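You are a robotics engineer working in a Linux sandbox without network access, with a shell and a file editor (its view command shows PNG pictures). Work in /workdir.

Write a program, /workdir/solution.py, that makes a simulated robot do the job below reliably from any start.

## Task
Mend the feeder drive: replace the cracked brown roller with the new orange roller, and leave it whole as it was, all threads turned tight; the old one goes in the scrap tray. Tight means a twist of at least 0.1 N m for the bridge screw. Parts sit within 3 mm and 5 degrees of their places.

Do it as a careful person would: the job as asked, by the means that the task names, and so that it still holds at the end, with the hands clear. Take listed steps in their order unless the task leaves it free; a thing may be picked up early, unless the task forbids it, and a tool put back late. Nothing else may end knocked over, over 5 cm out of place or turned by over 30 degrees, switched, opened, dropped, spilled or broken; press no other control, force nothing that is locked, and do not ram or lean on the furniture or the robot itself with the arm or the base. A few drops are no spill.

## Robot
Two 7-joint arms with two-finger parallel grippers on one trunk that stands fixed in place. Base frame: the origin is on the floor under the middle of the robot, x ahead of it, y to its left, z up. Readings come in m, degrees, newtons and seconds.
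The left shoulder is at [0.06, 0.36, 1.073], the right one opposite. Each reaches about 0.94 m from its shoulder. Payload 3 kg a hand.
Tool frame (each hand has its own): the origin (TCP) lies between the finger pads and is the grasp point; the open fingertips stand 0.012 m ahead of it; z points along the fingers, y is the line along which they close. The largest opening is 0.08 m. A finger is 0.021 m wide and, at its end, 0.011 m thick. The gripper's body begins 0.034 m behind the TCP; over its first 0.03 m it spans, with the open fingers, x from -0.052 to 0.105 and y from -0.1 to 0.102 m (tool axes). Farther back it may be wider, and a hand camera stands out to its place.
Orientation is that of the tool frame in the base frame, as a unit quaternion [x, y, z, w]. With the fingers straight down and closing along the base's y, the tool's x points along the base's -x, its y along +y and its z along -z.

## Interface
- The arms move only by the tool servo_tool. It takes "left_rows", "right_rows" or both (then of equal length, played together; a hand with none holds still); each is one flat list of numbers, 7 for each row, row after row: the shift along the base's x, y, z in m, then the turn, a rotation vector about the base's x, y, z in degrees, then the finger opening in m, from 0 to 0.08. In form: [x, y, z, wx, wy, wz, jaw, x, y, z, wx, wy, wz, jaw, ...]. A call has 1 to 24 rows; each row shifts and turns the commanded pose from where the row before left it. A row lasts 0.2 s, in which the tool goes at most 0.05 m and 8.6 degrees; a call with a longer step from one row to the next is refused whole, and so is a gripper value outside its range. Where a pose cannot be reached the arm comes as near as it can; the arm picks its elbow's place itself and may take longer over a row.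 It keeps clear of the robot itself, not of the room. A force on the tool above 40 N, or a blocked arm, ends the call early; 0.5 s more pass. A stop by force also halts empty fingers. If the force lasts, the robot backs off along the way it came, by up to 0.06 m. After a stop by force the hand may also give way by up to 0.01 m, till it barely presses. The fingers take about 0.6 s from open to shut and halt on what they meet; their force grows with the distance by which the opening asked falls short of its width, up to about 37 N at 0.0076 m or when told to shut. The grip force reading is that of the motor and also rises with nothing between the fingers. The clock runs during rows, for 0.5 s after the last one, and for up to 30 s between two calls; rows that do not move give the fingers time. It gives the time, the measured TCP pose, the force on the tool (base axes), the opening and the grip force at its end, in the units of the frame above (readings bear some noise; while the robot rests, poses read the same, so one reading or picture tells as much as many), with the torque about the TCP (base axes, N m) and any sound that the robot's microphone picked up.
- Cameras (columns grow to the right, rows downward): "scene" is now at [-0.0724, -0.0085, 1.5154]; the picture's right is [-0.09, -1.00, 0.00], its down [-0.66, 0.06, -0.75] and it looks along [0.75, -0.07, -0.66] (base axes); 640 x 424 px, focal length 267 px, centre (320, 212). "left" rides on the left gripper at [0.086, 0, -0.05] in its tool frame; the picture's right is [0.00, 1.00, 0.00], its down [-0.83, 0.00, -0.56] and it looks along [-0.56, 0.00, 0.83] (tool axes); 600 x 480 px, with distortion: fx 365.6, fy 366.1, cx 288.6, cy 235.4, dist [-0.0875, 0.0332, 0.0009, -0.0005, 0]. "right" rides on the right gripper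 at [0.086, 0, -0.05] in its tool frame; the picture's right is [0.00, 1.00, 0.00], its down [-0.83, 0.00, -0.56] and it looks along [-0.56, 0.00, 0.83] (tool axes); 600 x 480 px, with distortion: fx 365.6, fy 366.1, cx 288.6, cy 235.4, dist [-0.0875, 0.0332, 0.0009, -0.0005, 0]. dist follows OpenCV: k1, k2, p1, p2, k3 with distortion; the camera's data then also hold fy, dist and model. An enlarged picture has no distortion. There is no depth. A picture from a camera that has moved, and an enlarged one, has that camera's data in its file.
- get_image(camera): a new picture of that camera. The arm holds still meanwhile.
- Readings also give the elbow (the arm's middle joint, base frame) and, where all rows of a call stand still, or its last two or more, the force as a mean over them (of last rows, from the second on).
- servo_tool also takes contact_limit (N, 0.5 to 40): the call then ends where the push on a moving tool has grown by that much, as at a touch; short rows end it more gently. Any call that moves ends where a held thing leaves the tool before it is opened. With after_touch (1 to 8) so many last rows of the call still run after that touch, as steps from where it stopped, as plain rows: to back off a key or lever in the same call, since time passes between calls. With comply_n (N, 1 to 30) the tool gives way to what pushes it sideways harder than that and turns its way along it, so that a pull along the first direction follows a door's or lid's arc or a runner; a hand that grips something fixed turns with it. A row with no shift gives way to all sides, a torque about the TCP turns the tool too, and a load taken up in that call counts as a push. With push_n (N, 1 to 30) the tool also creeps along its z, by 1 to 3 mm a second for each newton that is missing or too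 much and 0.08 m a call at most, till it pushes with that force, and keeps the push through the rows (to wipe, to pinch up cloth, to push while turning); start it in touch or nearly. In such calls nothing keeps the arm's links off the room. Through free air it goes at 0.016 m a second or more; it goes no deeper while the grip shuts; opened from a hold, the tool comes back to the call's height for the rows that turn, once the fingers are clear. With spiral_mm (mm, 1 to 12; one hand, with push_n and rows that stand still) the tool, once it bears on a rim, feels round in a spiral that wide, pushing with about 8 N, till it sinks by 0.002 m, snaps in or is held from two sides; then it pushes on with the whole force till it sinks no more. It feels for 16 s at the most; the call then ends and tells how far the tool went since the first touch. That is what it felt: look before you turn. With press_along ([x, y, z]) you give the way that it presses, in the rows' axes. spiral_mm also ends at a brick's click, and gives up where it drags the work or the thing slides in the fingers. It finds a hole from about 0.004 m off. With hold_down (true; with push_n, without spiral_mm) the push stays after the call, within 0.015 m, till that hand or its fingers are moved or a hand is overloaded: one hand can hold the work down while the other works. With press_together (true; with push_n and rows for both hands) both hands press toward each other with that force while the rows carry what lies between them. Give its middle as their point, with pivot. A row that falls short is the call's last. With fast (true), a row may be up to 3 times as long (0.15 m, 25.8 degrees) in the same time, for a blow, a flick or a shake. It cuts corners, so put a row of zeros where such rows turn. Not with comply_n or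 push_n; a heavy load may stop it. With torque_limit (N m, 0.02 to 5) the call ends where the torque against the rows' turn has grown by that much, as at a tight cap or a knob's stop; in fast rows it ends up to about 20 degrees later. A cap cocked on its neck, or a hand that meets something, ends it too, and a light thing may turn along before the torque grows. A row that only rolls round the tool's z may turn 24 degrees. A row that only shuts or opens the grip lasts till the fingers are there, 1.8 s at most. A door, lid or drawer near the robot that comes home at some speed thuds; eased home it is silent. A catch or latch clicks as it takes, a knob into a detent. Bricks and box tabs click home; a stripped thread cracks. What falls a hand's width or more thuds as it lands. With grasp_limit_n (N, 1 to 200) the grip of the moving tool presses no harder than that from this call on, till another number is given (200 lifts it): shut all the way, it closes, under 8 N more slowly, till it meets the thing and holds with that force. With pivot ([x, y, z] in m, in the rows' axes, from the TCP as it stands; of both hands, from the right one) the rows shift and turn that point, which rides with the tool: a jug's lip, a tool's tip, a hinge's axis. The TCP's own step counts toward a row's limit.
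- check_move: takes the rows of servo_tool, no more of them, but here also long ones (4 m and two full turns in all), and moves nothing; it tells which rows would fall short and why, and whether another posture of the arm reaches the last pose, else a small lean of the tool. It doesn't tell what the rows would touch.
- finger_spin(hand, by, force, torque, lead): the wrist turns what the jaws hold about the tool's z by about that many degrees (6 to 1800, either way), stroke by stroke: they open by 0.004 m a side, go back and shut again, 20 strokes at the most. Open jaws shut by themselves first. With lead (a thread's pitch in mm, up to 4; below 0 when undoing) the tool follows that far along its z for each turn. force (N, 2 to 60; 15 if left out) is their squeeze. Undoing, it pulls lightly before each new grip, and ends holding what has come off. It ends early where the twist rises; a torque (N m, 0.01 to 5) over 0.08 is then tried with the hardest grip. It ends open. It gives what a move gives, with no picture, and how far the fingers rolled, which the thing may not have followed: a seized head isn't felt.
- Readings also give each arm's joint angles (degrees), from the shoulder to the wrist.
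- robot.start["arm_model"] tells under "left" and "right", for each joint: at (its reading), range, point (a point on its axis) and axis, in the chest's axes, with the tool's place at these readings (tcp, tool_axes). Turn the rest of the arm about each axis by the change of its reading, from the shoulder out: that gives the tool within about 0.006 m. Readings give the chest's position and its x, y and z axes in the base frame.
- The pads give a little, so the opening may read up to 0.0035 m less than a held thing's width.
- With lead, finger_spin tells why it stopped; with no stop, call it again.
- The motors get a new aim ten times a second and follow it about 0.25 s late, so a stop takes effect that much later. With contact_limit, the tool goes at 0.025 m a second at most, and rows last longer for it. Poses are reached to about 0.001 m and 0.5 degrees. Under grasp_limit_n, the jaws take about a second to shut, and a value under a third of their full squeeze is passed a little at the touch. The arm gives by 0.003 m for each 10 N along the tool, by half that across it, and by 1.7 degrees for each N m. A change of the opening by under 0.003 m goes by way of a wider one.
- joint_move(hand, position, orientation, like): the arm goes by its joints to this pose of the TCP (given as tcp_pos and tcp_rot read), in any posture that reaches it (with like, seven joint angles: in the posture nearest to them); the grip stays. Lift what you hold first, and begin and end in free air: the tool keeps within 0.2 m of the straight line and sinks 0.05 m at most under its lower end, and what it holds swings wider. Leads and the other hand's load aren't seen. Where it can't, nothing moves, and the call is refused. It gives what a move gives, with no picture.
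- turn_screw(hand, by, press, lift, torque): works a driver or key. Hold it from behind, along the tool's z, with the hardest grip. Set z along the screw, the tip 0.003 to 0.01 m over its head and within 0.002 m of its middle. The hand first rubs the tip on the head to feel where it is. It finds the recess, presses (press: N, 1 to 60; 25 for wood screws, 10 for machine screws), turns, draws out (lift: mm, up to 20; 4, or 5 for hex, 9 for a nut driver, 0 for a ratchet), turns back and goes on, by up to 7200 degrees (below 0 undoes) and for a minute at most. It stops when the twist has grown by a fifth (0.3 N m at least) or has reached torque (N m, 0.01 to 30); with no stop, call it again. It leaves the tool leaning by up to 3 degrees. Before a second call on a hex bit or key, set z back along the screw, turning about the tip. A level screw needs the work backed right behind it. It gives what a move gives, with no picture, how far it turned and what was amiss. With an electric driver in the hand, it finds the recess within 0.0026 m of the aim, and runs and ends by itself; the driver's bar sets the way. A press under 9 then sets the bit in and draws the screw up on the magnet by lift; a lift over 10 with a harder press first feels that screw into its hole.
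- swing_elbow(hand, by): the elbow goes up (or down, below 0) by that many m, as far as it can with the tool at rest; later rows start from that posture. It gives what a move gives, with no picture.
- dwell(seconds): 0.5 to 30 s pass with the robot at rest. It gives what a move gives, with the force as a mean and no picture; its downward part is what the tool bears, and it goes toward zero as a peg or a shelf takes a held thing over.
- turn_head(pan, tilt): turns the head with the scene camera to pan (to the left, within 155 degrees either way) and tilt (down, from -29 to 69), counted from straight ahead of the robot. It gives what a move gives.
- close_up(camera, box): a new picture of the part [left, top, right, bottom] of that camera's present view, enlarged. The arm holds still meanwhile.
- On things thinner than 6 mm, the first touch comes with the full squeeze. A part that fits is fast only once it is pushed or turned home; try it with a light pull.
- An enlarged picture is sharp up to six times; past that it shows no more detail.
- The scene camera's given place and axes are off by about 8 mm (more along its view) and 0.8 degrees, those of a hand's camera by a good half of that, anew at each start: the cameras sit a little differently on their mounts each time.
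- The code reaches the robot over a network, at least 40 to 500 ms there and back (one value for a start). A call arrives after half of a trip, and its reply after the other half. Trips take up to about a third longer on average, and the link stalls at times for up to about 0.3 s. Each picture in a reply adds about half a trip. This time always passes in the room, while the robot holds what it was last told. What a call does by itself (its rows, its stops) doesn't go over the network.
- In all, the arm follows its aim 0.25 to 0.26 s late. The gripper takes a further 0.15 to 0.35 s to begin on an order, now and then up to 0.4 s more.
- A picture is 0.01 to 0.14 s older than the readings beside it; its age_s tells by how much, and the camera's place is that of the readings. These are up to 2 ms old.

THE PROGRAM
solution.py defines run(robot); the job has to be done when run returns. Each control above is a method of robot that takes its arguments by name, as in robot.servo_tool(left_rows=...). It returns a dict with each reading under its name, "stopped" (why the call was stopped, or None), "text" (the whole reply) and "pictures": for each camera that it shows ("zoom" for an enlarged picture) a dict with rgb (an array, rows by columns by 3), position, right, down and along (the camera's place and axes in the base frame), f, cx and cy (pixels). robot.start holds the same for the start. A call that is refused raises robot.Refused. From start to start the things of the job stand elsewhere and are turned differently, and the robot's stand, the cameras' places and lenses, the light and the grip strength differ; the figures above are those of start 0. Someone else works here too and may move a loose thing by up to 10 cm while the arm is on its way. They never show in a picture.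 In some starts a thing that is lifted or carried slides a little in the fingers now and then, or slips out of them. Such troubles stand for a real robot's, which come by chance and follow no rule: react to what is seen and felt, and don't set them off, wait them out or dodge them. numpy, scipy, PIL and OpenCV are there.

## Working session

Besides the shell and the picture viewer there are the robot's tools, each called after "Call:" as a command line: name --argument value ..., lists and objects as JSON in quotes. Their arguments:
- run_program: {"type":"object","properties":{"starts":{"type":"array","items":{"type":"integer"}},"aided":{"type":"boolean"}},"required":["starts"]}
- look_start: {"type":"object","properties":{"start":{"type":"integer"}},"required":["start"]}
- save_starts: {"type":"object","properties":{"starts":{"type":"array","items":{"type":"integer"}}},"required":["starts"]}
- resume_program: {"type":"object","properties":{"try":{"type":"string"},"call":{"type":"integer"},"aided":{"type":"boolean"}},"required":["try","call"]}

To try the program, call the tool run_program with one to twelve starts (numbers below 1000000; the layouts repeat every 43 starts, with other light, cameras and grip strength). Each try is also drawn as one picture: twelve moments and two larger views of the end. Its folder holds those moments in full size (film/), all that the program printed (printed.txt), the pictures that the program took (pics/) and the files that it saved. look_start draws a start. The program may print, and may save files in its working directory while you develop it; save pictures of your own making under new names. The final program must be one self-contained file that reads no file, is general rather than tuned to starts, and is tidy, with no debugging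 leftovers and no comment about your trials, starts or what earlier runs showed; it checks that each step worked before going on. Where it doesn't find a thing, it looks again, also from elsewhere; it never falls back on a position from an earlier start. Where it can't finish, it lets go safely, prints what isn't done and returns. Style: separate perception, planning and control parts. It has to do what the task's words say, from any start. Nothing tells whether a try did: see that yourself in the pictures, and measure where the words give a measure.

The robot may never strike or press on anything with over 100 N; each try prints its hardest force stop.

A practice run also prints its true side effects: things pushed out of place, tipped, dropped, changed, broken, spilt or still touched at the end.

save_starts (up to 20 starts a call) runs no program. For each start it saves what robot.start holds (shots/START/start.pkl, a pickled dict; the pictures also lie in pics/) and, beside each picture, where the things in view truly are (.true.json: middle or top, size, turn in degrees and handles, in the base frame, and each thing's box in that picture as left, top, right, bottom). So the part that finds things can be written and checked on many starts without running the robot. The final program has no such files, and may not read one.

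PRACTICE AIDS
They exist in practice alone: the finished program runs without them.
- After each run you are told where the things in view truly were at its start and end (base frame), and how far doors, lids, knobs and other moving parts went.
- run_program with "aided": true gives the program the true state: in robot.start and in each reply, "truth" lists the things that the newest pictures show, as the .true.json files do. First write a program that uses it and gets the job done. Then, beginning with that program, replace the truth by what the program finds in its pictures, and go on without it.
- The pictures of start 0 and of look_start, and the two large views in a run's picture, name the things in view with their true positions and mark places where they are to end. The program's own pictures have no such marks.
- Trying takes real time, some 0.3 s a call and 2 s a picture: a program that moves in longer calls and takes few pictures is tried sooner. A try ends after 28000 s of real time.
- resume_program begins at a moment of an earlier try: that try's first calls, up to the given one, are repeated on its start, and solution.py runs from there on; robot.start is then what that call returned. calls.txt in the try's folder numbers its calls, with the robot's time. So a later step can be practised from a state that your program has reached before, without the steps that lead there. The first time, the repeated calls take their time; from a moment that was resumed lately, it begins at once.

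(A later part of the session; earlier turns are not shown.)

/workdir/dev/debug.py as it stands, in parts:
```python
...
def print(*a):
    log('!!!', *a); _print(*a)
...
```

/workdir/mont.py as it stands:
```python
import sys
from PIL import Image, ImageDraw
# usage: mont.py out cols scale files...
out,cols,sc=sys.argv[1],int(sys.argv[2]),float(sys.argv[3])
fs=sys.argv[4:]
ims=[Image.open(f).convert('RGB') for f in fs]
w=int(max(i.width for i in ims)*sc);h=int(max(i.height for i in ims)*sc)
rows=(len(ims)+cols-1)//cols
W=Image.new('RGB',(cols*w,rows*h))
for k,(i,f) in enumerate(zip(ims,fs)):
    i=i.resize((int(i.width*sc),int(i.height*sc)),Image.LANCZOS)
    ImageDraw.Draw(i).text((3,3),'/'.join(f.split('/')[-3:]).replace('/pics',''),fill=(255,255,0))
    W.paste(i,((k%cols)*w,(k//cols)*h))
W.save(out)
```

```bash
cd /workdir; python3 dev/S.py 039; cat dev/L.sh dev/T.sh dev/S.py dev/debug.py dev/b.sh; ls runs | tail -15
```

```text
start8
   183:put on the bridge: the bridge slipped out of the fingers
   189:put on the bridge: the bridge is out of reach
   194:put on the bridge: the bridge is out of reach
   199:put on the bridge: the bridge is out of reach
   204:put on the bridge: the bridge is out of reach
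   208:Not done: put on the bridge; run in the screws; tighten the screws; put the screwdriver back; put the drive back in its place
start10
   184:put on the bridge: the bridge slipped out of the fingers
   190:put on the bridge: the bridge is out of reach
   195:put on the bridge: the bridge is out of reach
   200:put on the bridge: the bridge is out of reach
   205:put on the bridge: the bridge is out of reach
   209:Not done: put on the bridge; run in the screws; tighten the screws; put the screwdriver back; put the drive back in its place
start11
   188:40N
   188:run in the screws: the right hand was stopped on its way
   390:tighten the screws: a screw doesn't get tight
start12
start13
   93:undo the screws and take off the bridge: the bridge slipped out of the fingers
   99:take off the spacer: the drive is out of reach
   104:take off the spacer: the drive is out of reach
   109:take off the spacer: the drive is out of reach
   114:take off the spacer: the drive is out of reach
   119:take off the spacer: the drive is out of reach
   123:Not done: take off the spacer; take off the cracked roller; put the cracked roller in the scrap tray; put on the new roller; put on the spacer; put on the bridge; run in the screws; tighten the screws; put the screwdriver back; put the drive back in its place
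start14
   196:40N
   196:run in the screws: the right hand was stopped on its way
   361:tighten the screws: a screw doesn't get tight
start15
start16
   157:put on the new roller: something is in the way of the new roller
   171:put on the new roller: something is in the way of the new roller
   209:put on the bridge: the bridge is out of reach
   215:put on the bridge: the bridge is out of reach
   220:put on the bridge: the bridge is out of reach
   225:put on the bridge: the bridge is out of reach
   230:put on the bridge: the bridge is out of reach
   234:Not done: put on the bridge; run in the screws; tighten the screws; put the screwdriver back; put the drive back in its place
start17
   217:40N
   217:run in the screws: the right hand was stopped on its way
start18
   243:40N
   243:run in the screws: the right hand was stopped on its way
   281:40N
   281:run in the screws: the right hand was stopped on its way
   335:tighten the screws: the right hand can't get where it should
start19 366:tighten the screws: a screw doesn't get tight
#!/bin/bash
# L.sh run [from] [to] : log lines between two call numbers
f=$(ls -d /workdir/runs/$1* | tail -1)/log.txt
awk -v a=${2:-0} -v b=${3:-99999} -v T=${T:-0} '/^[0-9]+ /{n=$1} n>=a && n<=b && (T || !/^ +T:/)' $f | cut -c1-${W:-210}
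#!/bin/bash
# T.sh run from to pattern : log with the truth of things that match
T=1 W=3000 /workdir/dev/L.sh $1 $2 $3 | python3 -c "
import sys,re
last=None
for l in sys.stdin:
    l=l.rstrip()
    if l.strip().startswith('T:'):
        l='; '.join(x.strip() for x in l.split('T:')[1].split(';') if re.search('$4',x))
        if l and l!=last: print('      T',l)
        last=l
    else: print(l.replace('; the commanded pose is now the measured one','').replace('approached as far as the arm can: ','')[:${W:-230}])"
# summary of a run
import sys,glob,re
for d in sorted(glob.glob('/workdir/runs/%s*'%sys.argv[1]),key=lambda d:int(d.split('start')[1])):
    L=open(d+'/log.txt').read().split('\n'); n=0; out=[]
    for l in L:
        m=re.match(r'(\d+) ',l)
        if m: n=int(m.group(1))
        if l.startswith('!!!') and 'mended' not in l: out.append('%d:%s'%(n,l[4:].replace('Trying to ','')))
        if '40 N' in l: out.append('%d:40N'%n)
    print(d.split('_')[-1],*out,sep='\n   ' if len(out)>1 else ' ')


# ---- development only
import pickle, sys, traceback
np.set_printoptions(precision=4, suppress=True, linewidth=170)
_LOG = open('log.txt', 'w')
_print = print
def log(*a):
    _LOG.write(' '.join(str(x) for x in a) + '\n'); _LOG.flush()
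def print(*a):
    log('!!!', *a); _print(*a)
def _who():
    return '.'.join([f.name for f in traceback.extract_stack()[:-2] if (f.name in vars(Job) and f.name not in ('run','attempt')) or f.name in ('travel','feel','grip','roll','move')][-3:])
_state = {'n': 0, 'truth': {}, 'job': None}
def _truth(r):
    for t in r.get('truth') or []:
        if 'centre' in t: _state['truth'].setdefault(t['name'], []); 
    return '; '.join('%s %s %s/%s' % (t['name'].split()[-1][:6] + t['name'][0], np.round(np.array(t['centre']) * 1e3).astype(int).tolist(), t.get('yaw'), t.get('tilt')) for t in r.get('truth') or [] if 'centre' in t and not any(k in t['name'] for k in ('leaflet', 'sprocket', 'radio')))
class _Spy:
    def __init__(s, robot): s._r = robot; s.start = robot.start; s.Refused = robot.Refused
    def __getattr__(s, name):
        def call(**k):
            r = getattr(s._r, name)(**k); _state['n'] += 1
            side = 'left' if 'left_rows' in k or k.get('camera') == 'left' else 'right'
            extra = [l for l in r['text'].split('\n') if not l.startswith(('left_', 'right_', 'chest', 'head', 't:', 'left joints', 'right joints', 'truth', 'stops so far', 'picture'))]
            if name == 'servo_tool':
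                M = pose(r[side + '_tcp_pos'], Rotation.from_quat(r[side + '_tcp_rot']).as_matrix())
                log(_state['n'], side[0], _who(), 't%.0f' % r['t'], np.round(M[:3, 3] * 1e3, 1), 'y%.0f/%.1f' % (hand_yaw(side, M), tilt_of(M)), 'F', r[side + '_wrist_force'], 'Mz', r[side + '_moment'][2], 'g', r[side + '_finger_gap'], ' | '.join(extra).replace("; the commanded pose now lies on the row's line, as far along as the tool got", '').replace('the force on the tool changed by as much as was asked', 'touch'))
                if 'push_n' in k or 'torque_limit' in k: log('      T:', _truth(r))
            else:
                log(_state['n'], name, k.get('camera'), _who()); log('      T:', _truth(r))
                j = _state['job']
                if j and k.get('camera') in ('left', 'right'):
                    h = getattr(j, side); _state.setdefault('meta', {})[_state['n']] = dict(aim=h.aim.copy(), mount=h.mount.copy(), gap=h.gap, measured=h.measured, who=_who(), held=h.held, load=h.load and h.load.name, places={t.name: f for t, f in j.places.items()}, stack=[p.name for p in j.stack], truth=r.get('truth'))
                    pickle.dump(_state['meta'], open('meta.pkl', 'wb'))
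            return r
        return call
_fit, _search = fit, search
def fit(view, guess, edges, freedom):
    T, q = _fit(view, guess, edges, freedom)
    if sys._getframe(1).f_code.co_name not in ('fit_pads', '<listcomp>') and sys._getframe(2).f_code.co_name != 'fit_pads': log('      fit', sys._getframe(2 if sys._getframe(1).f_code.co_name == 'best_fit' else 1).f_code.co_name, np.round(T[:3, 3] * 1e3, 1), 'y%.1f/%.1f q%.2f' % (yaw_of(T), tilt_of(T), q), 'd', np.round((inv(guess) @ T)[:3, 3] * 1e3, 1))
    return T, q
_register = Hand.register
def register(self, picture):
    _register(self, picture); log('      mount', self.side, np.round(self.mount[:3, 3] * 1e3, 1), np.round(Rotation.from_matrix(self.mount[:3, :3]).as_euler('xyz', degrees=True), 2))
Hand.register = register
def search(view, clues, *a, **k):
    T, q = _search(view, clues, *a, **k); log('      search', clues[0][0], np.round(T[:3, 3] * 1e3), 'y%.0f q%.2f' % (yaw_of(T), q)); return T, q
_THINGS = {t.name: t for t in globals().values() if isinstance(t, Thing)}
class _P(pickle.Pickler):
    def persistent_id(s, o): return o.name if isinstance(o, Thing) else '#robot' if isinstance(o, _Spy) else None
class _U(pickle.Unpickler):
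    def persistent_load(s, k): return _state['robot'] if k == '#robot' else _THINGS[k]
    def find_class(s, m, n): return globals()[n] if n in ('Job', 'Hand', 'Layout', 'View') else super().find_class(m, n)
_attempt = Job.attempt
def attempt(self, name, step):
    log('=====', _state['n'], name); return _attempt(self, name, step)
Job.attempt = attempt
def run(robot):
    _state['robot'] = robot = _Spy(robot); _state['job'] = job = Job(robot); job.run()
#!/bin/bash
cd /workdir; cat src/[1-6]_*.py > solution.py; [ "$1" = final ] || cat dev/debug.py $1 >> solution.py; python3 -m py_compile solution.py && wc -l solution.py
038_start4
038_start6
038_start7
038_start9
039_start10
039_start11
039_start12
039_start13
039_start14
039_start15
039_start16
039_start17
039_start18
039_start19
039_start8
```

```bash
cd /workdir; dev/T.sh 039_start8 168 186 'bridges|screwb'; echo; dev/T.sh 039_start10 168 187 'bridges|screwb'; echo; dev/T.sh 039_start13 84 97 'bridges|screwb'
```

```text
168 r put_on.pick_up.feel t369 [ 677.7 -391.7  753.4] y30/0.2 F [0.0, 0.4, -0.7] Mz -0.04 g 0.0419
169 r put_on.pick_up.grip t370 [ 677.5 -391.8  753.2] y30/0.2 F [-0.1, -0.5, -1.0] Mz 0.01 g 0.0176
170 r put_on.pick_up.move t372 [ 676.1 -392.   774.4] y30/0.2 F [0.5, -0.1, -1.1] Mz 0.03 g 0.0176
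171 r put_on.sight_drive.travel t377 [698.5 -49.8 818.4] y-4/0.1 F [-1.0, 0.0, -0.9] Mz 0.01 g 0.0176
172 get_image right put_on.sight_drive
      T bridges [705, -337, 750] -30.0/0
      fit fit_drive [698.6 -32.7 740.8] y-94.1/0.1 q0.81 d [2.7 0.2 2.3]
      fit fit_held [694.8 -50.9 818.7] y176.0/0.2 q0.98 d [ 2.9  0.  -0. ]
      fit fit_held [697.8 -51.1 818.7] y176.0/0.1 q0.98 d [-0.  0.  0.]
173 r put_on.move t379 [699.9 -53.7 812.5] y-4/0.2 F [0.2, 0.1, -0.9] Mz -0.02 g 0.0176
174 r put_on.feel t381 [699.6 -54.1 789.9] y-4/0.2 F [-2.4, -0.5, 1.9] Mz 0.0 g 0.0176 stopped in row 9 (right hand): touch
175 r put_on.grip t383 [699.6 -54.1 790. ] y-4/0.2 F [0.5, -0.7, 0.5] Mz -0.03 g 0.0315
176 r put_on.move t385 [700.9 -54.7 831.2] y-4/0.3 F [0.9, 0.7, -0.7] Mz -0.03 g 0.0315
===== 176 put on the bridge
177 r put_on.pick_up.travel t389 [ 703.6 -337.3  811.1] y60/0.3 F [0.0, -0.6, 0.6] Mz 0.0 g 0.0395
178 get_image right put_on.pick_up
      T bridges [705, -337, 750] -30.0/0; screwb [645, -301, 746] -34.0/0; screwb [765, -374, 746] 5.0/0
      fit fit_lying [ 706.6 -336.3  741.1] y-30.5/0.0 q0.70 d [ 2.  -0.3  1.1]
      fit fit_lying [ 706.6 -336.3  741.1] y-30.5/0.0 q0.70 d [ 2.  -0.4  1.1]
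      fit fit_lying [ 706.6 -336.3  741.1] y-30.5/0.0 q0.70 d [ 2.  -0.3  1.1]
      fit fit_lying [ 706.6 -336.3  741.1] y-30.5/0.0 q0.70 d [ 2.  -0.4  1.1]
      fit fit_lying [ 706.6 -336.3  741.1] y-30.5/0.0 q0.70 d [ 2.1 -0.2  1.1]
179 r put_on.pick_up.move t391 [ 707.1 -337.8  788.4] y60/0.2 F [-0.7, -0.7, 0.2] Mz 0.03 g 0.0395
180 r put_on.pick_up.feel t393 [ 706.7 -335.6  764.9] y60/0.4 F [0.9, -0.1, -0.6] Mz 0.02 g 0.0395
181 r put_on.pick_up.grip t395 [ 706.7 -335.6  765.1] y60/0.2 F [0.1, -0.7, 0.1] Mz 0.01 g 0.0153
182 r put_on.pick_up.move t396 [ 706.8 -335.3  786.5] y60/0.3 F [0.1, 0.2, -0.4] Mz 0.01 g 0.0153
183 r put_on.sight_drive.travel t400 [701.9 -64.  840.1] y3/0.3 F [0.2, 1.4, -0.4] Mz 0.03 g 0.0 stopped in row 15 (right hand): the held thing left the tool
!!! Trying to put on the bridge: the bridge slipped out of the fingers
184 l recover.withdraw.grip t401 [ 452.6  449.1 1080.7] y0/0.1 F [0.4, -0.3, 0.4] Mz 0.0 g 0.0466
185 r recover.withdraw.grip t403 [702.1 -65.3 840.3] y3/0.1 F [-0.1, 0.4, -0.5] Mz 0.01 g 0.0189
186 r recover.withdraw.move t405 [702.1 -65.1 891.6] y3/0.1 F [0.5, -0.4, 0.3] Mz 0.0 g 0.0189

168 r put_on.pick_up.move t329 [ 749.1 -363.5  779.4] y15/0.4 F [0.3, -0.8, -1.0] Mz 0.01 g 0.0415
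169 r put_on.pick_up.feel t331 [ 748.7 -364.2  754. ] y15/0.4 F [1.2, 0.1, -0.3] Mz 0.02 g 0.0415
170 r put_on.pick_up.grip t332 [ 748.7 -364.6  753.8] y15/0.4 F [-0.2, 0.2, -1.0] Mz -0.01 g 0.0176
171 r put_on.pick_up.move t333 [ 749.4 -363.3  774.2] y15/0.4 F [-0.2, -1.4, 0.3] Mz 0.01 g 0.0176
172 r put_on.sight_drive.travel t338 [693.6 -42.1 819.4] y-3/0.5 F [-0.5, -0.2, 0.6] Mz 0.01 g 0.0176
173 get_image right put_on.sight_drive
      T bridges [689, -261, 750] -120.0/0; screwb [725, -200, 746] -99.0/0
      fit fit_drive [695.3 -22.1 739.6] y-92.9/0.1 q0.83 d [ 0.9  0.1 -0.4]
      fit fit_held [692.9 -42.8 820.3] y177.3/0.9 q0.93 d [ 0.9 -0.  -0.4]
      fit fit_held [693.9 -42.9 819.9] y177.3/0.5 q0.93 d [-0. -0.  0.]
174 r put_on.move t339 [694.7 -45.3 811.8] y-3/0.6 F [0.8, 0.0, -0.1] Mz -0.02 g 0.0176
175 r put_on.feel t342 [693.7 -43.9 791. ] y-3/0.7 F [-1.8, -0.7, 1.7] Mz 0.0 g 0.0174 stopped in row 9 (right hand): touch
176 r put_on.grip t343 [693.6 -43.9 791. ] y-3/0.7 F [0.2, -0.6, -0.1] Mz 0.01 g 0.0314
177 r put_on.move t345 [694.6 -43.7 830. ] y-3/0.7 F [0.8, -0.2, -0.2] Mz 0.0 g 0.0314
===== 177 put on the bridge
178 r put_on.pick_up.travel t348 [ 689.1 -259.2  810.9] y-30/0.2 F [0.2, -0.6, 0.5] Mz -0.04 g 0.0399
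179 get_image right put_on.pick_up
      T bridges [689, -261, 750] -120.0/0; screwb [725, -200, 746] -99.0/0; screwb [655, -322, 746] -101.0/0
      fit fit_lying [ 689.4 -260.6  740.1] y-120.0/0.0 q0.65 d [ 0.8 -0.2  0.1]
      fit fit_lying [ 689.4 -260.6  740.1] y-120.0/0.0 q0.65 d [ 0.8 -0.2  0.1]
      fit fit_lying [ 689.4 -260.6  740.1] y-120.0/0.0 q0.65 d [ 0.8 -0.2  0.1]
      fit fit_lying [ 689.4 -260.6  740.1] y-120.0/0.0 q0.66 d [ 0.8 -0.2  0.1]
      fit fit_lying [ 689.4 -260.6  740.1] y-120.0/0.0 q0.65 d [ 0.8 -0.2  0.1]
180 r put_on.pick_up.move t350 [ 688.6 -260.5  788.3] y-30/0.2 F [-0.9, 1.0, 0.1] Mz 0.02 g 0.0399
181 r put_on.pick_up.feel t352 [ 690.  -260.8  763.6] y-30/0.2 F [0.2, 0.7, -0.7] Mz -0.01 g 0.0399
182 r put_on.pick_up.grip t354 [ 690.  -260.8  763.5] y-30/0.4 F [0.7, -0.3, 0.9] Mz -0.04 g 0.0152
183 r put_on.pick_up.move t355 [ 690.8 -261.5  782.2] y-30/0.4 F [-0.1, -0.1, -2.0] Mz 0.0 g 0.0152
184 r put_on.sight_drive.travel t358 [ 693.3 -138.7  836.9] y-16/0.4 F [-0.2, 0.7, 0.7] Mz 0.01 g 0.0 heard: thud | stopped in row 9 (right hand): the held thing left the tool
!!! Trying to put on the bridge: the bridge slipped out of the fingers
185 l recover.withdraw.grip t359 [ 448.6  449.  1081. ] y0/0.4 F [-0.1, 0.3, 0.2] Mz -0.05 g 0.0456 heard: thud
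186 r recover.withdraw.grip t360 [ 693.  -139.7  838.5] y-16/0.4 F [-0.7, -0.6, 0.3] Mz 0.03 g 0.0191
187 r recover.withdraw.move t362 [ 694.2 -140.5  887.1] y-16/0.4 F [0.6, 0.8, 0.0] Mz -0.02 g 0.0191

84 r undo_screw.leave_screw.move t184 [680.5  49.9 836. ] y205/0.0 F [0.3, -0.8, -1.1] Mz 0.02 g 0.0184
85 r undo_screw.leave_screw.roll t186 [680.2  50.4 836.5] y16/0.3 F [0.4, -0.7, 0.0] Mz 0.01 g 0.0184
86 r take_off.sight_drive.travel t189 [699.7 -16.4 855.4] y16/0.4 F [-0.2, -0.2, 0.2] Mz 0.01 g 0.0307
87 get_image right open_drive.take_off.sight_drive
      T bridges [699, -16, 797] -73.0/0; screwb [680, 51, 793] -49.0/0; screwb [720, -83, 793] -56.0/0
      fit fit_drive [700.5 -17.  740.1] y-73.5/0.1 q0.73 d [0.4 0.6 0.1]
      fit fit_drive [700.5 -17.  740.1] y-73.5/0.1 q0.73 d [0.4 0.6 0.1]
      fit fit_drive [700.5 -17.  740.1] y-73.5/0.1 q0.73 d [0.4 0.6 0.1]
      fit fit_drive [697.6 -16.4 740.4] y-71.5/0.0 q0.25 d [-1.1 -1.9  0.4]
      fit fit_drive [700.5 -17.  740.1] y-73.5/0.1 q0.73 d [0.4 0.6 0.1]
88 r open_drive.take_off.move t191 [699.7 -17.4 839.4] y17/0.5 F [0.0, 0.1, -0.8] Mz 0.0 g 0.0307
89 r open_drive.take_off.feel t193 [700.2 -17.7 809.5] y17/0.5 F [0.0, 0.7, -0.1] Mz 0.0 g 0.0307
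90 r open_drive.take_off.grip t195 [700.  -17.3 809.6] y17/0.3 F [0.4, 1.9, -0.5] Mz -0.1 g 0.0154
91 r open_drive.take_off.feel t196 [700.2 -16.6 813.4] y17/0.4 F [0.2, 1.7, -1.8] Mz -0.03 g 0.0154
92 r open_drive.take_off.feel t198 [700.1 -16.6 831. ] y17/0.4 F [0.4, 0.4, -2.2] Mz 0.02 g 0.0154
93 r take_off.lay_down.travel t201 [ 673.2 -148.4  846.9] y69/0.5 F [-0.8, -2.2, 0.5] Mz 0.0 g 0.0001 stopped in row 10 (right hand): the held thing left the tool
!!! Trying to undo the screws and take off the bridge: the bridge slipped out of the fingers
94 l recover.withdraw.grip t202 [ 448.6  450.  1079.8] y0/0.1 F [0.0, 0.8, 1.1] Mz -0.02 g 0.0798
95 r recover.withdraw.grip t204 [ 674.  -145.3  846.2] y69/0.5 F [0.4, -0.1, -0.8] Mz 0.03 g 0.0192
96 r recover.withdraw.move t206 [ 673.6 -146.6  897.5] y69/0.5 F [0.8, 1.1, 0.3] Mz 0.02 g 0.0192
97 l survey.overviews.travel t208 [ 450.6  449.7 1079.8] y0/0.1 F [0.6, -1.3, 0.0] Mz -0.01 g 0.0798
```

```bash
cd /workdir; grep -H "left the tool" runs/*/log.txt runs/*/printed.txt 2>/dev/null | cut -c1-190 | sed 's/stopped in row.*//' | head -50; ls runs | tr '\n' ' '
```

```text
runs/019_start5/log.txt:r roll t=194.1 [631.5  97.3 969.9] ang [ -1.1   1.4 103.4] F [-0.5  0.4  0.1] M [ 0.01 -0.01  0.  ] gap 0.0002 28.7 
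runs/037_start8/log.txt:55 r tighten.sight_drive.travel t149 [ 703.5 -110.8  994.7] y17/0.3 F [1.2, 0.3, -0.5] Mz 0.01 g 0.0 
runs/038_start0/log.txt:339 r run_in_screws t696 [ 690.3 -124.9  807.5] y90/0.5 F [0.7, 0.5, 1.3] Mz 0.03 g 0.0 
runs/038_start0/log.txt:364 r run_in_screws.screw_holds.move t732 [ 689.6 -125.   807.9] y225/0.6 F [0.1, 0.9, -0.3] Mz 0.01 g 0.0001 
runs/038_start1/log.txt:225 r run_in_screws.screw_holds.move t477 [ 653.7 -153.   808. ] y-96/0.5 F [0.1, 0.3, 0.5] Mz 0.0 g 0.0 
runs/038_start2/log.txt:259 r recover.withdraw.move t528 [669.9  96.4 819. ] y226/0.2 F [-0.2, 0.1, 0.3] Mz 0.02 g 0.0081 
runs/038_start3/log.txt:265 r run_in_screws t568 [625.3  87.6 808.4] y143/0.4 F [-1.3, -0.9, 1.7] Mz 0.03 g 0.0 
runs/038_start7/log.txt:55 r open_drive.undo_screw.roll t130 [649.4  40.8 808.3] y206/0.3 F [-0.1, -0.3, -0.3] Mz -0.04 g 0.0 
runs/039_start10/log.txt:184 r put_on.sight_drive.travel t358 [ 693.3 -138.7  836.9] y-16/0.4 F [-0.2, 0.7, 0.7] Mz 0.01 g 0.0 heard: thud | 
runs/039_start13/log.txt:93 r take_off.lay_down.travel t201 [ 673.2 -148.4  846.9] y69/0.5 F [-0.8, -2.2, 0.5] Mz 0.0 g 0.0001 
runs/039_start8/log.txt:183 r put_on.sight_drive.travel t400 [701.9 -64.  840.1] y3/0.3 F [0.2, 1.4, -0.4] Mz 0.03 g 0.0 
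002_start2 003_start2 004_start2 005_start5 006_start5 007_start5 008_start5 009_start5 010_start5 011_start5 012_start5 013_start5 014_start5 015_start19 015_start5 015_start7 016_start5 017_start5 018_start5 019_start5 020_start5 021_start5 022_start5 023_start5 024_start5 025_start5 026_start5 027_start5 028_start5 029_start0 029_start1 029_start2 029_start3 029_start4 029_start5 029_start6 029_start7 029_start8 029_start9 030_start8 031_start5 032_start5 033_start5 034_start5 035_start5 036_start5 037_start0 037_start17 037_start2 037_start8 038_start0 038_start1 038_start2 038_start3 038_start4 038_start6 038_start7 038_start9 039_start10 039_start11 039_start12 039_start13 039_start14 039_start15 039_start16 039_start17 039_start18 039_start19 039_start8 
```

```bash
cd /workdir; ls runs/039_start8 runs/039_start8/film; python3 mont.py m.png 2 0.6 $(ls runs/039_start8/*.png | head -1) 2>&1 | tail -1
```

```text
runs/039_start8:
calls.txt
film
film.png
log.txt
meta.pkl
pics
printed.txt
solution.py

runs/039_start8/film:
00_0s.png
01_27s.png
02_50s.png
03_74s.png
04_101s.png
05_131s.png
06_159s.png
07_199s.png
08_253s.png
09_314s.png
10_372s.png
11_464s.png
```

```bash
cd /workdir; for s in 8 10 13; do ls runs/039_start$s/pics | tail -4; done; grep -B3 -A2 "left the tool" runs/019_start5/log.txt | cut -c1-250
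```

```text
237_zoom.json
237_zoom.png
243_zoom.json
243_zoom.png
238_zoom.json
238_zoom.png
243_zoom.json
243_zoom.png
144_zoom.json
144_zoom.png
150_zoom.json
150_zoom.png
r go t=189.4 [631.6  96.8 983.8] ang [  1.2  -1.  -54.8] F [-0.5  0.7 -0.9] M [-0.01  0.01 -0.01] gap 0.0285 39.1 
   drive [645.43  28.8  744.34] -78.32 0.81
r go t=190.4 [631.8  97.2 980.7] ang [  1.2  -1.  -55.4] F [-0.1  0.4 -1. ] M [-0.02 -0.02  0.03] gap 0.0285 38.7 
r roll t=194.1 [631.5  97.3 969.9] ang [ -1.1   1.4 103.4] F [-0.5  0.4  0.1] M [ 0.01 -0.01  0.  ] gap 0.0002 28.7 stopped in row 12 (right hand): the held thing left the tool; the commanded pose is now the measured one
   in [-70.1  -0.6  45.9]
       bridge screw [0.631, 0.097, 0.793] 44.0 0 [0.787, 0.8]
```

```bash
cd /workdir; python3 mont.py m.png 1 1.0 runs/039_start8/pics/243_zoom.png runs/039_start10/pics/243_zoom.png runs/039_start13/pics/150_zoom.png; python3 -c "
from PIL import Image; print(Image.open('/workdir/m.png').size, Image.open('/workdir/runs/039_start8/pics/243_zoom.png').size)"; dev/T.sh 039_start8 200 300 'bridges|screwb|basef' | grep ' T ' | tail -1;  dev/T.sh 039_start10 200 300 'bridges|screwb|basef' | grep ' T ' | tail -1; dev/T.sh 039_start13 100 300 'bridges|screwb|basef' | grep ' T ' | tail -1
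```

```text
(640, 1272) (640, 424)
      T basef [699, -32, 767] -94.0/0; bridges [705, -173, 763] -59.0/9; screwb [670, -113, 764] -14.0/9; screwb [827, -148, 744] 152.0/71
      T basef [695, -21, 767] -93.0/0; bridges [684, -253, 750] -122.0/0; screwb [684, -174, 744] -111.0/69; screwb [498, 295, 4] -79.0/71
      T basef [700, -16, 767] -73.0/0; bridges [662, -82, 769] -46.0/90; screwb [551, -43, 746] -84.0/180; screwb [651, -180, 744] -88.0/71
```

View /workdir/m.png

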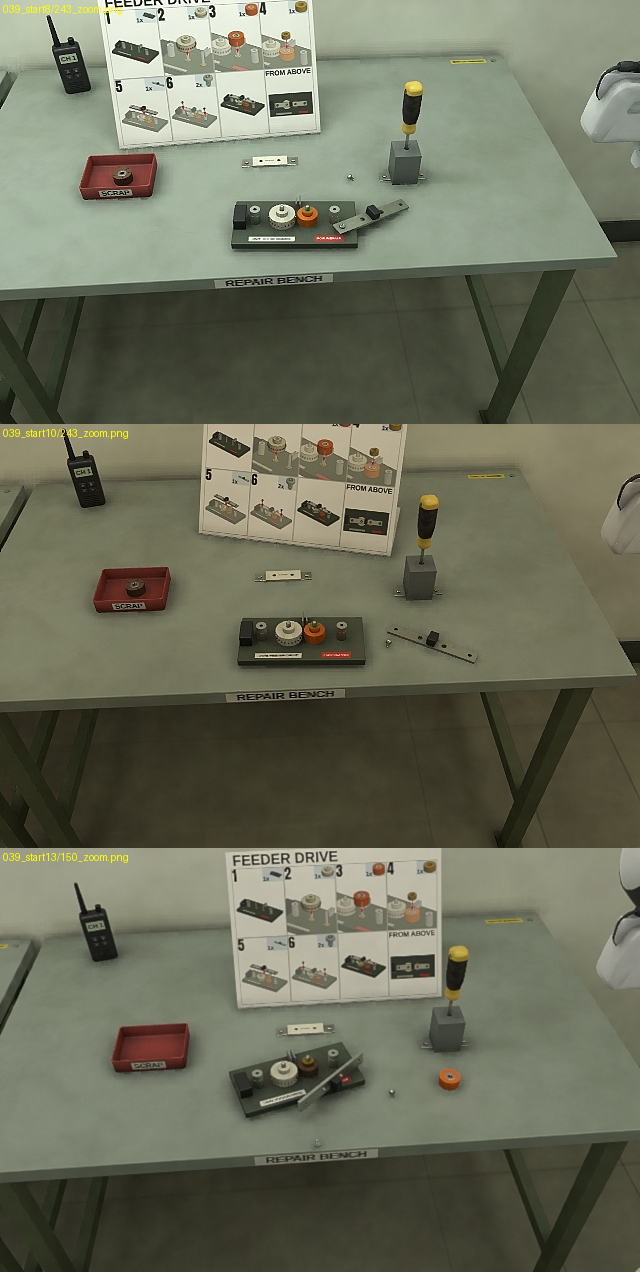

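```bash
cd /workdir; for d in runs/038_* runs/039_*; do echo -n "${d#runs/}: "; grep -A0 "fit fit_held" $d/log.txt | awk 'NR%2==1' | sed 's/.*\/\([0-9.]*\) q\([0-9.]*\) d/t\1 q\2/' | tr '\n' ';'; echo; done; dev/T.sh 039_start16 152 175 'rollern' | grep -v "fit fit"; dev/T.sh 039_start16 203 211 'bridges'
```

```text
038_start0: t0.3 q0.81 [ 0.2 -0.  -0.1];--;t0.3 q0.97 [-0. -0.  0.];t0.0 q0.49 [ 0.   0.1 -2.8];
038_start1: t0.3 q0.96 [-0.9 -0.  -0. ];--;t0.2 q0.95 [ 0. -0. -0.];t0.2 q0.50 [ 0.   0.1 -1.7];
038_start2: t0.6 q1.00 [-2.  -0.   1.9];--;t0.1 q0.91 [ 0. -0. -0.];t0.2 q0.43 [0.  0.6 2.5];
038_start3: t0.4 q0.81 [ 0.4 -0.   0.7];--;t0.6 q0.98 [-0.  0.  0.];t0.3 q0.43 [ 0.  -0.2 -1.8];
038_start4: t0.4 q1.00 [-2.  -0.   2.9];--;t0.3 q1.00 [-0.1  0.   0.1];t0.1 q0.44 [ 0.   0.4 -1.5];
038_start6: t0.2 q0.90 [-0.1 -0.   0.2];--;t0.4 q0.95 [-0.  0.  0.];t0.1 q0.47 [ 0.   0.3 -0.8];
038_start7: t0.4 q1.00 [-1.2 -0.   0.9];--;t0.3 q1.00 [-0.  0.  0.];t0.4 q0.47 [ 0.   0.3 -1.6];
038_start9: t0.1 q0.96 [-2.3 -0.   0.1];--;t0.5 q0.98 [-0.  0.  0.];t0.1 q0.65 [ 0.  -0.1 -3.5];
039_start10: t0.4 q0.98 [-0.1  0.   0.2];--;t0.5 q0.93 [-0. -0.  0.];
039_start11: t0.3 q0.94 [ 1.2 -0.  -1. ];--;t0.6 q1.00 [-0.  0.  0.];t0.2 q0.45 [ 0.   0.3 -1. ];
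039_start12: t0.4 q0.96 [-0.9 -0.   1.5];--;t0.3 q0.88 [-0. -0.  0.];t0.4 q0.45 [ 0.  -0.1  0. ];
039_start13: 
039_start14: t0.2 q0.85 [-2.5 -0.  -0.3];--;t0.2 q1.00 [-0.  0.  0.];t0.1 q0.43 [ 0.  -0.2 -0.9];
039_start15: t0.3 q0.98 [ 0.2  0.  -0.6];--;t0.2 q0.98 [ 0.  0. -0.];t0.2 q0.35 [0.  0.2 0.5];
039_start16: t0.3 q1.00 [ 0.8 -0.   0.4];--;t0.5 q0.95 [-0. -0.  0.];
039_start17: t0.9 q0.78 [1.1 0.  0.4];--;t0.6 q0.93 [ 0.  0. -0.];t0.4 q0.47 [ 0.  -0.3 -0.4];
039_start18: t0.0 q0.94 [0.9 0.  0.1];--;t0.0 q0.91 [-0.  0.  0.];t0.1 q0.44 [0.  0.3 0. ];
039_start19: t0.6 q1.00 [-0.1 -0.   0.5];--;t0.5 q1.00 [ 0. -0. -0.];t0.1 q0.58 [ 0.   0.1 -0.4];
039_start8: t0.7 q0.98 [-0.2 -0.   0.2];--;t0.1 q0.98 [-0.  0.  0.];
152 r put_on.pick_up.travel t302 [ 783.6 -213.4  806.7] y-30/0.0 F [-0.2, 0.6, -0.6] Mz 0.0 g 0.0554
153 get_image right put_on.pick_up
      T rollern [795, -226, 749] 124.0/0
154 r put_on.pick_up.travel t306 [ 793.2 -225.9  806.9] y-30/0.4 F [-0.1, -0.4, 0.2] Mz 0.03 g 0.0554
155 get_image right put_on.pick_up
156 r put_on.pick_up.move t307 [ 794.  -225.3  782.4] y-30/0.2 F [-0.6, -0.4, 1.0] Mz 0.0 g 0.0554
157 r put_on.pick_up.feel t309 [ 794.2 -224.8  764.7] y-30/0.5 F [-1.1, -0.7, 0.7] Mz -0.05 g 0.0554 stopped in row 7 (right hand): touch
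!!! Trying to put on the new roller: something is in the way of the new roller
158 l recover.withdraw.grip t310 [ 450.3  450.1 1080.7] y0/0.4 F [-0.1, -0.5, -0.2] Mz 0.03 g 0.046
159 r recover.withdraw.grip t311 [ 794.2 -224.7  764.8] y-30/0.5 F [-1.7, -0.7, 0.3] Mz -0.05 g 0.0554
160 r recover.withdraw.move t313 [ 794.7 -225.6  813.4] y-30/0.2 F [-0.6, 0.0, 0.2] Mz 0.0 g 0.0554
161 l survey.overviews.travel t315 [ 450.7  449.3 1078.5] y-0/0.3 F [0.3, 0.1, -0.8] Mz -0.05 g 0.046
162 r survey.overviews.travel t320 [ 451.3 -451.4 1078.4] y0/0.3 F [0.1, 0.7, -0.4] Mz 0.0 g 0.0554
163 r survey.overviews.travel t321 [ 451.4 -451.3 1078.4] y0/0.3 F [-0.1, 0.1, 0.0] Mz -0.01 g 0.0554
164 close_up scene recover.survey.overviews
      search light [705. -74. 740.] y-116 q1.22
      search red [846. 247. 740.] y-90 q0.89
      search yellow [ 822. -290.  740.] y0 q1.23
      search orange [ 786. -215.  740.] y0 q0.76
      search light [1070. -366.  740.] y-18 q1.16
      search yellow [ 708. -428.  740.] y0 q1.01
165 r put_on.pick_up.travel t332 [ 786.5 -214.3  805.4] y-45/0.2 F [-0.5, 0.0, -0.1] Mz -0.01 g 0.0554
166 r put_on.pick_up.travel t333 [ 786.4 -214.5  805. ] y-45/0.2 F [-1.0, 0.5, -0.3] Mz -0.01 g 0.0554
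167 get_image right put_on.pick_up
168 r put_on.pick_up.travel t338 [ 795.6 -225.4  807.3] y-30/0.2 F [-0.3, 0.1, -0.2] Mz 0.01 g 0.0554
169 get_image right put_on.pick_up
170 r put_on.pick_up.move t339 [ 793.  -226.5  782.1] y-30/0.2 F [-0.5, 0.0, 0.3] Mz -0.02 g 0.0554
171 r put_on.pick_up.feel t341 [ 792.8 -225.   762.5] y-30/0.1 F [-0.8, -0.7, 0.5] Mz -0.03 g 0.0554 stopped in row 7 (right hand): touch
!!! Trying to put on the new roller: something is in the way of the new roller
172 l recover.withdraw.grip t342 [ 450.4  448.5 1078.9] y-0/0.3 F [-0.2, -0.7, -0.2] Mz -0.02 g 0.046
173 r recover.withdraw.grip t343 [ 792.9 -225.   762.5] y-30/0.0 F [-1.2, 0.8, 0.1] Mz -0.02 g 0.0554
174 r recover.withdraw.move t345 [ 792.4 -224.7  811.4] y-30/0.2 F [-0.8, 0.0, 0.5] Mz 0.0 g 0.0554
175 l survey.overviews.travel t347 [ 449.4  449.7 1080.3] y-0/0.3 F [-0.9, -0.4, 0.4] Mz 0.01 g 0.046
203 r put_on.pick_up.move t410 [ 705.6 -440.   773.2] y30/0.4 F [0.1, -0.4, 0.0] Mz 0.02 g 0.0175
204 r put_on.sight_drive.travel t414 [696.  -93.4 820.8] y-25/0.5 F [0.3, 0.9, 0.3] Mz 0.01 g 0.0175
205 get_image right put_on.sight_drive
      T bridges [691, -320, 750] -60.0/0
      fit fit_drive [704.5 -75.4 740.5] y-115.3/0.1 q0.86 d [1.  1.  0.9]
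      fit fit_held [694.7 -93.7 821. ] y155.0/2.1 q0.95 d [ 0.6 -0.  -0.5]
      fit fit_held [695.2 -93.9 820.5] y155.0/0.5 q0.95 d [-0. -0.  0.]
206 r put_on.move t416 [695.9 -95.7 813.2] y-26/2.3 F [0.3, 0.1, 0.2] Mz -0.01 g 0.0175
207 r put_on.feel t418 [694.5 -94.4 789.7] y-26/2.3 F [-1.4, 0.1, 1.4] Mz -0.02 g 0.0175 stopped in row 9 (right hand): touch
208 r put_on.grip t420 [694.5 -94.4 789.7] y-26/2.3 F [-0.3, -0.1, 0.3] Mz 0.02 g 0.0324
209 r put_on.move t421 [694.2 -95.1 830.6] y-26/2.3 F [-0.1, 0.3, -0.6] Mz 0.02 g 0.0324
===== 209 put on the bridge
!!! Trying to put on the bridge: the bridge is out of reach
210 l recover.withdraw.grip t422 [ 449.6  449.5 1080.7] y-0/0.3 F [0.9, 0.6, -0.1] Mz -0.01 g 0.046
211 r recover.withdraw.grip t423 [694.3 -95.  830.5] y-26/2.3 F [-0.8, 0.4, -0.4] Mz -0.02 g 0.0324
```

```bash
cd /workdir; grep -A12 -i "start 16" truth20.txt | head -20 | cut -c1-200; W=170 dev/T.sh 039_start11 176 190 'screwb' | grep -v "fit fit";  W=170 dev/T.sh 039_start14 184 197 'screwb' | grep -v "fit fit"; W=170 dev/T.sh 039_start17 205 218 'screwb' | grep -v "fit fit"
```

```text
176 r run_in_screw.straddle_screw.roll t378 [ 636.2 -131.   824.7] y184/0.3 F [-0.1, 0.0, 0.7] Mz -0.04 g 0.0184
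177 r run_in_screw.straddle_screw.move t379 [ 636.9 -129.9  815.8] y184/0.2 F [-0.5, 0.5, -0.4] Mz 0.02 g 0.0184
178 r run_in_screw.straddle_screw.feel t382 [ 635.  -129.8  803.8] y184/0.0 F [0.3, -0.7, 0.3] Mz -0.01 g 0.0183 stopped in row 11 (right hand): touch
179 r run_in_screw.straddle_screw.move t383 [ 636.7 -129.5  803.3] y184/0.1 F [-0.3, -0.7, -0.9] Mz -0.03 g 0.0186
180 r run_in_screws.run_in_screw.roll t384 [ 636.9 -128.7  806.9] y184/0.2 F [0.1, -0.2, -0.5] Mz -0.03 g 0.0186
181 r run_in_screws.run_in_screw.grip t386 [ 636.8 -128.7  806.8] y184/0.2 F [0.5, 0.3, -0.9] Mz 0.01 g 0.0096
182 r run_in_screws.run_in_screw t389 [ 637.1 -129.1  804.2] y-61/0.4 F [2.3, 1.0, 1.4] Mz -0.02 g 0.0096
      T screwb [674, 5, 793] -80.0/0; screwb [637, -129, 793] 30.0/0
183 r run_in_screws.run_in_screw.grip t390 [ 635.1 -130.2  804. ] y-60/0.3 F [1.0, -0.5, 1.7] Mz -0.01 g 0.0187
184 r run_in_screws.run_in_screw.roll t393 [ 634.8 -130.3  804.2] y184/0.4 F [-0.4, 0.3, 0.6] Mz -0.02 g 0.0189
185 r run_in_screws.run_in_screw.grip t395 [ 635.2 -130.2  804.2] y184/0.4 F [-0.4, 1.8, 0.6] Mz -0.02 g 0.0098
186 r run_in_screws.run_in_screw t399 [ 635.6 -130.6  804.3] y-60/0.1 F [-1.7, -2.3, 0.7] Mz -0.03 g 0.0097
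      T screwb [674, 5, 793] -80.0/0; screwb [636, -130, 792] 145.0/0
187 r run_in_screws.run_in_screw.grip t400 [ 637.6 -130.3  805.1] y-60/0.1 F [0.1, -0.2, -0.3] Mz -0.04 g 0.0187
188 r run_in_screws.run_in_screw.roll t402 [ 636.7 -130.8  803.3] y-3/0.1 F [0.4, 0.0, 0.5] Mz -0.01 g 0.0187 stopped in row 4 (right hand): the force on the tool passed 
!!! Trying to run in the screws: the right hand was stopped on its way
189 l recover.withdraw.grip t403 [ 450.2  448.9 1078. ] y0/0.2 F [0.3, 0.0, 0.5] Mz 0.01 g 0.0464
190 r recover.withdraw.grip t404 [ 636.7 -130.8  803.4] y-3/0.1 F [-1.2, 0.1, -0.6] Mz 0.01 g 0.0187
184 r run_in_screws.run_in_screw.grip t389 [ 744.  -139.1  804. ] y-57/0.3 F [0.0, 0.3, 0.2] Mz 0.0 g 0.0188
185 r run_in_screws.run_in_screw.roll t392 [ 744.4 -140.2  803.7] y189/0.3 F [1.1, -0.4, -0.2] Mz -0.03 g 0.0188
186 r run_in_screws.run_in_screw.grip t393 [ 744.  -140.5  803.4] y188/0.4 F [1.1, 2.5, 1.0] Mz 0.06 g 0.0095
187 r run_in_screws.run_in_screw t396 [ 742.6 -139.4  803.5] y-56/0.1 F [-0.6, 4.5, 0.8] Mz -0.03 g 0.0095
      T screwb [685, -12, 793] -43.0/0; screwb [744, -140, 792] -170.0/0
188 r run_in_screws.run_in_screw.grip t399 [ 742.7 -139.5  803.5] y-57/0.0 F [-0.6, -0.3, -0.5] Mz -0.02 g 0.0185
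189 r run_in_screws.run_in_screw.roll t402 [ 744.2 -141.8  805.3] y189/0.2 F [0.5, 0.2, 0.2] Mz 0.02 g 0.0185
190 r run_in_screws.run_in_screw.grip t403 [ 744.2 -141.3  805.4] y188/0.1 F [-0.5, 1.5, 0.9] Mz 0.01 g 0.0099
191 r run_in_screws.run_in_screw t406 [ 744.1 -139.3  803.8] y-56/0.3 F [-0.6, 1.4, 2.4] Mz 0.02 g 0.0099
      T screwb [685, -13, 793] -43.0/0; screwb [744, -140, 791] -54.0/0
192 r run_in_screws.run_in_screw.screw_holds t408 [ 744.1 -139.3  803.8] y-56/0.3 F [-0.6, 0.6, 2.4] Mz 0.04 g 0.0099
193 r run_in_screw.screw_holds.move t410 [ 744.1 -139.3  803.8] y-56/0.1 F [0.3, 0.0, -2.0] Mz 0.01 g 0.0099
194 r run_in_screw.screw_holds.move t411 [ 744.1 -139.3  803.8] y-56/0.3 F [-0.2, 2.8, -1.0] Mz -0.06 g 0.0099
195 r run_in_screws.run_in_screw.grip t414 [ 744.4 -139.8  803.7] y-56/0.3 F [-0.6, -0.3, 1.9] Mz 0.01 g 0.0187
196 r run_in_screws.run_in_screw.roll t415 [ 744.  -139.1  803.7] y-31/0.2 F [-0.4, 0.0, 0.8] Mz -0.02 g 0.0187 stopped in row 3 (right hand): the force on the tool passe
!!! Trying to run in the screws: the right hand was stopped on its way
197 l recover.withdraw.grip t416 [ 449.   451.1 1080.6] y-0/0.1 F [-0.1, -0.2, 0.6] Mz -0.04 g 0.0459
205 r run_in_screws.run_in_screw t424 [ 787.  -157.   803.4] y-59/0.4 F [-4.3, 1.2, 1.5] Mz 0.01 g 0.0095
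      T screwb [704, -44, 793] -30.0/0; screwb [786, -157, 791] -45.0/0
206 r run_in_screws.run_in_screw.screw_holds t426 [ 787.  -157.   803.4] y-59/0.3 F [-3.4, 1.8, 1.1] Mz -0.02 g 0.0095
207 r run_in_screw.screw_holds.move t428 [ 787.  -157.   803.4] y-59/0.4 F [-1.7, 2.2, -1.0] Mz 0.03 g 0.0095
208 r run_in_screw.screw_holds.move t428 [ 787.  -157.   803.4] y-59/0.5 F [-3.6, -0.2, 1.4] Mz -0.03 g 0.0095
209 r run_in_screws.run_in_screw.grip t430 [ 787.  -157.1  803.4] y-59/0.4 F [-0.2, 0.8, 0.2] Mz -0.03 g 0.0187
210 r run_in_screws.run_in_screw.roll t433 [ 787.1 -156.7  804.6] y186/0.3 F [0.4, 0.6, 0.8] Mz 0.0 g 0.0187
211 r run_in_screws.run_in_screw.grip t435 [ 786.8 -156.2  804.3] y186/0.4 F [0.0, 0.7, 0.7] Mz -0.03 g 0.0096
212 r run_in_screws.run_in_screw t438 [ 785.8 -157.5  803.8] y-58/0.3 F [-1.9, -0.5, 2.2] Mz -0.06 g 0.0097
      T screwb [704, -44, 793] -30.0/0; screwb [787, -157, 791] 73.0/0
213 r run_in_screws.run_in_screw.screw_holds t439 [ 785.8 -157.5  803.7] y-58/0.4 F [-1.1, 0.2, 2.8] Mz -0.03 g 0.0097
214 r run_in_screw.screw_holds.move t442 [ 785.8 -157.5  803.8] y-58/0.4 F [-0.6, 0.7, -3.4] Mz 0.03 g 0.0097
215 r run_in_screw.screw_holds.move t444 [ 785.8 -157.5  803.8] y-58/0.3 F [-1.3, 0.0, 1.6] Mz -0.01 g 0.0097
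216 r run_in_screws.run_in_screw.grip t445 [ 785.9 -157.5  803.7] y-58/0.3 F [-0.8, 0.4, 2.2] Mz 0.0 g 0.0189
217 r run_in_screws.run_in_screw.roll t446 [ 786.6 -157.8  804.6] y-26/0.3 F [0.4, 0.4, -0.1] Mz 0.05 g 0.0189 stopped in row 3 (right hand): the force on the tool passed
!!! Trying to run in the screws: the right hand was stopped on its way
218 l recover.withdraw.grip t447 [ 448.   449.5 1078.2] y0/0.3 F [-1.1, -0.2, -0.4] Mz -0.01 g 0.0458
```

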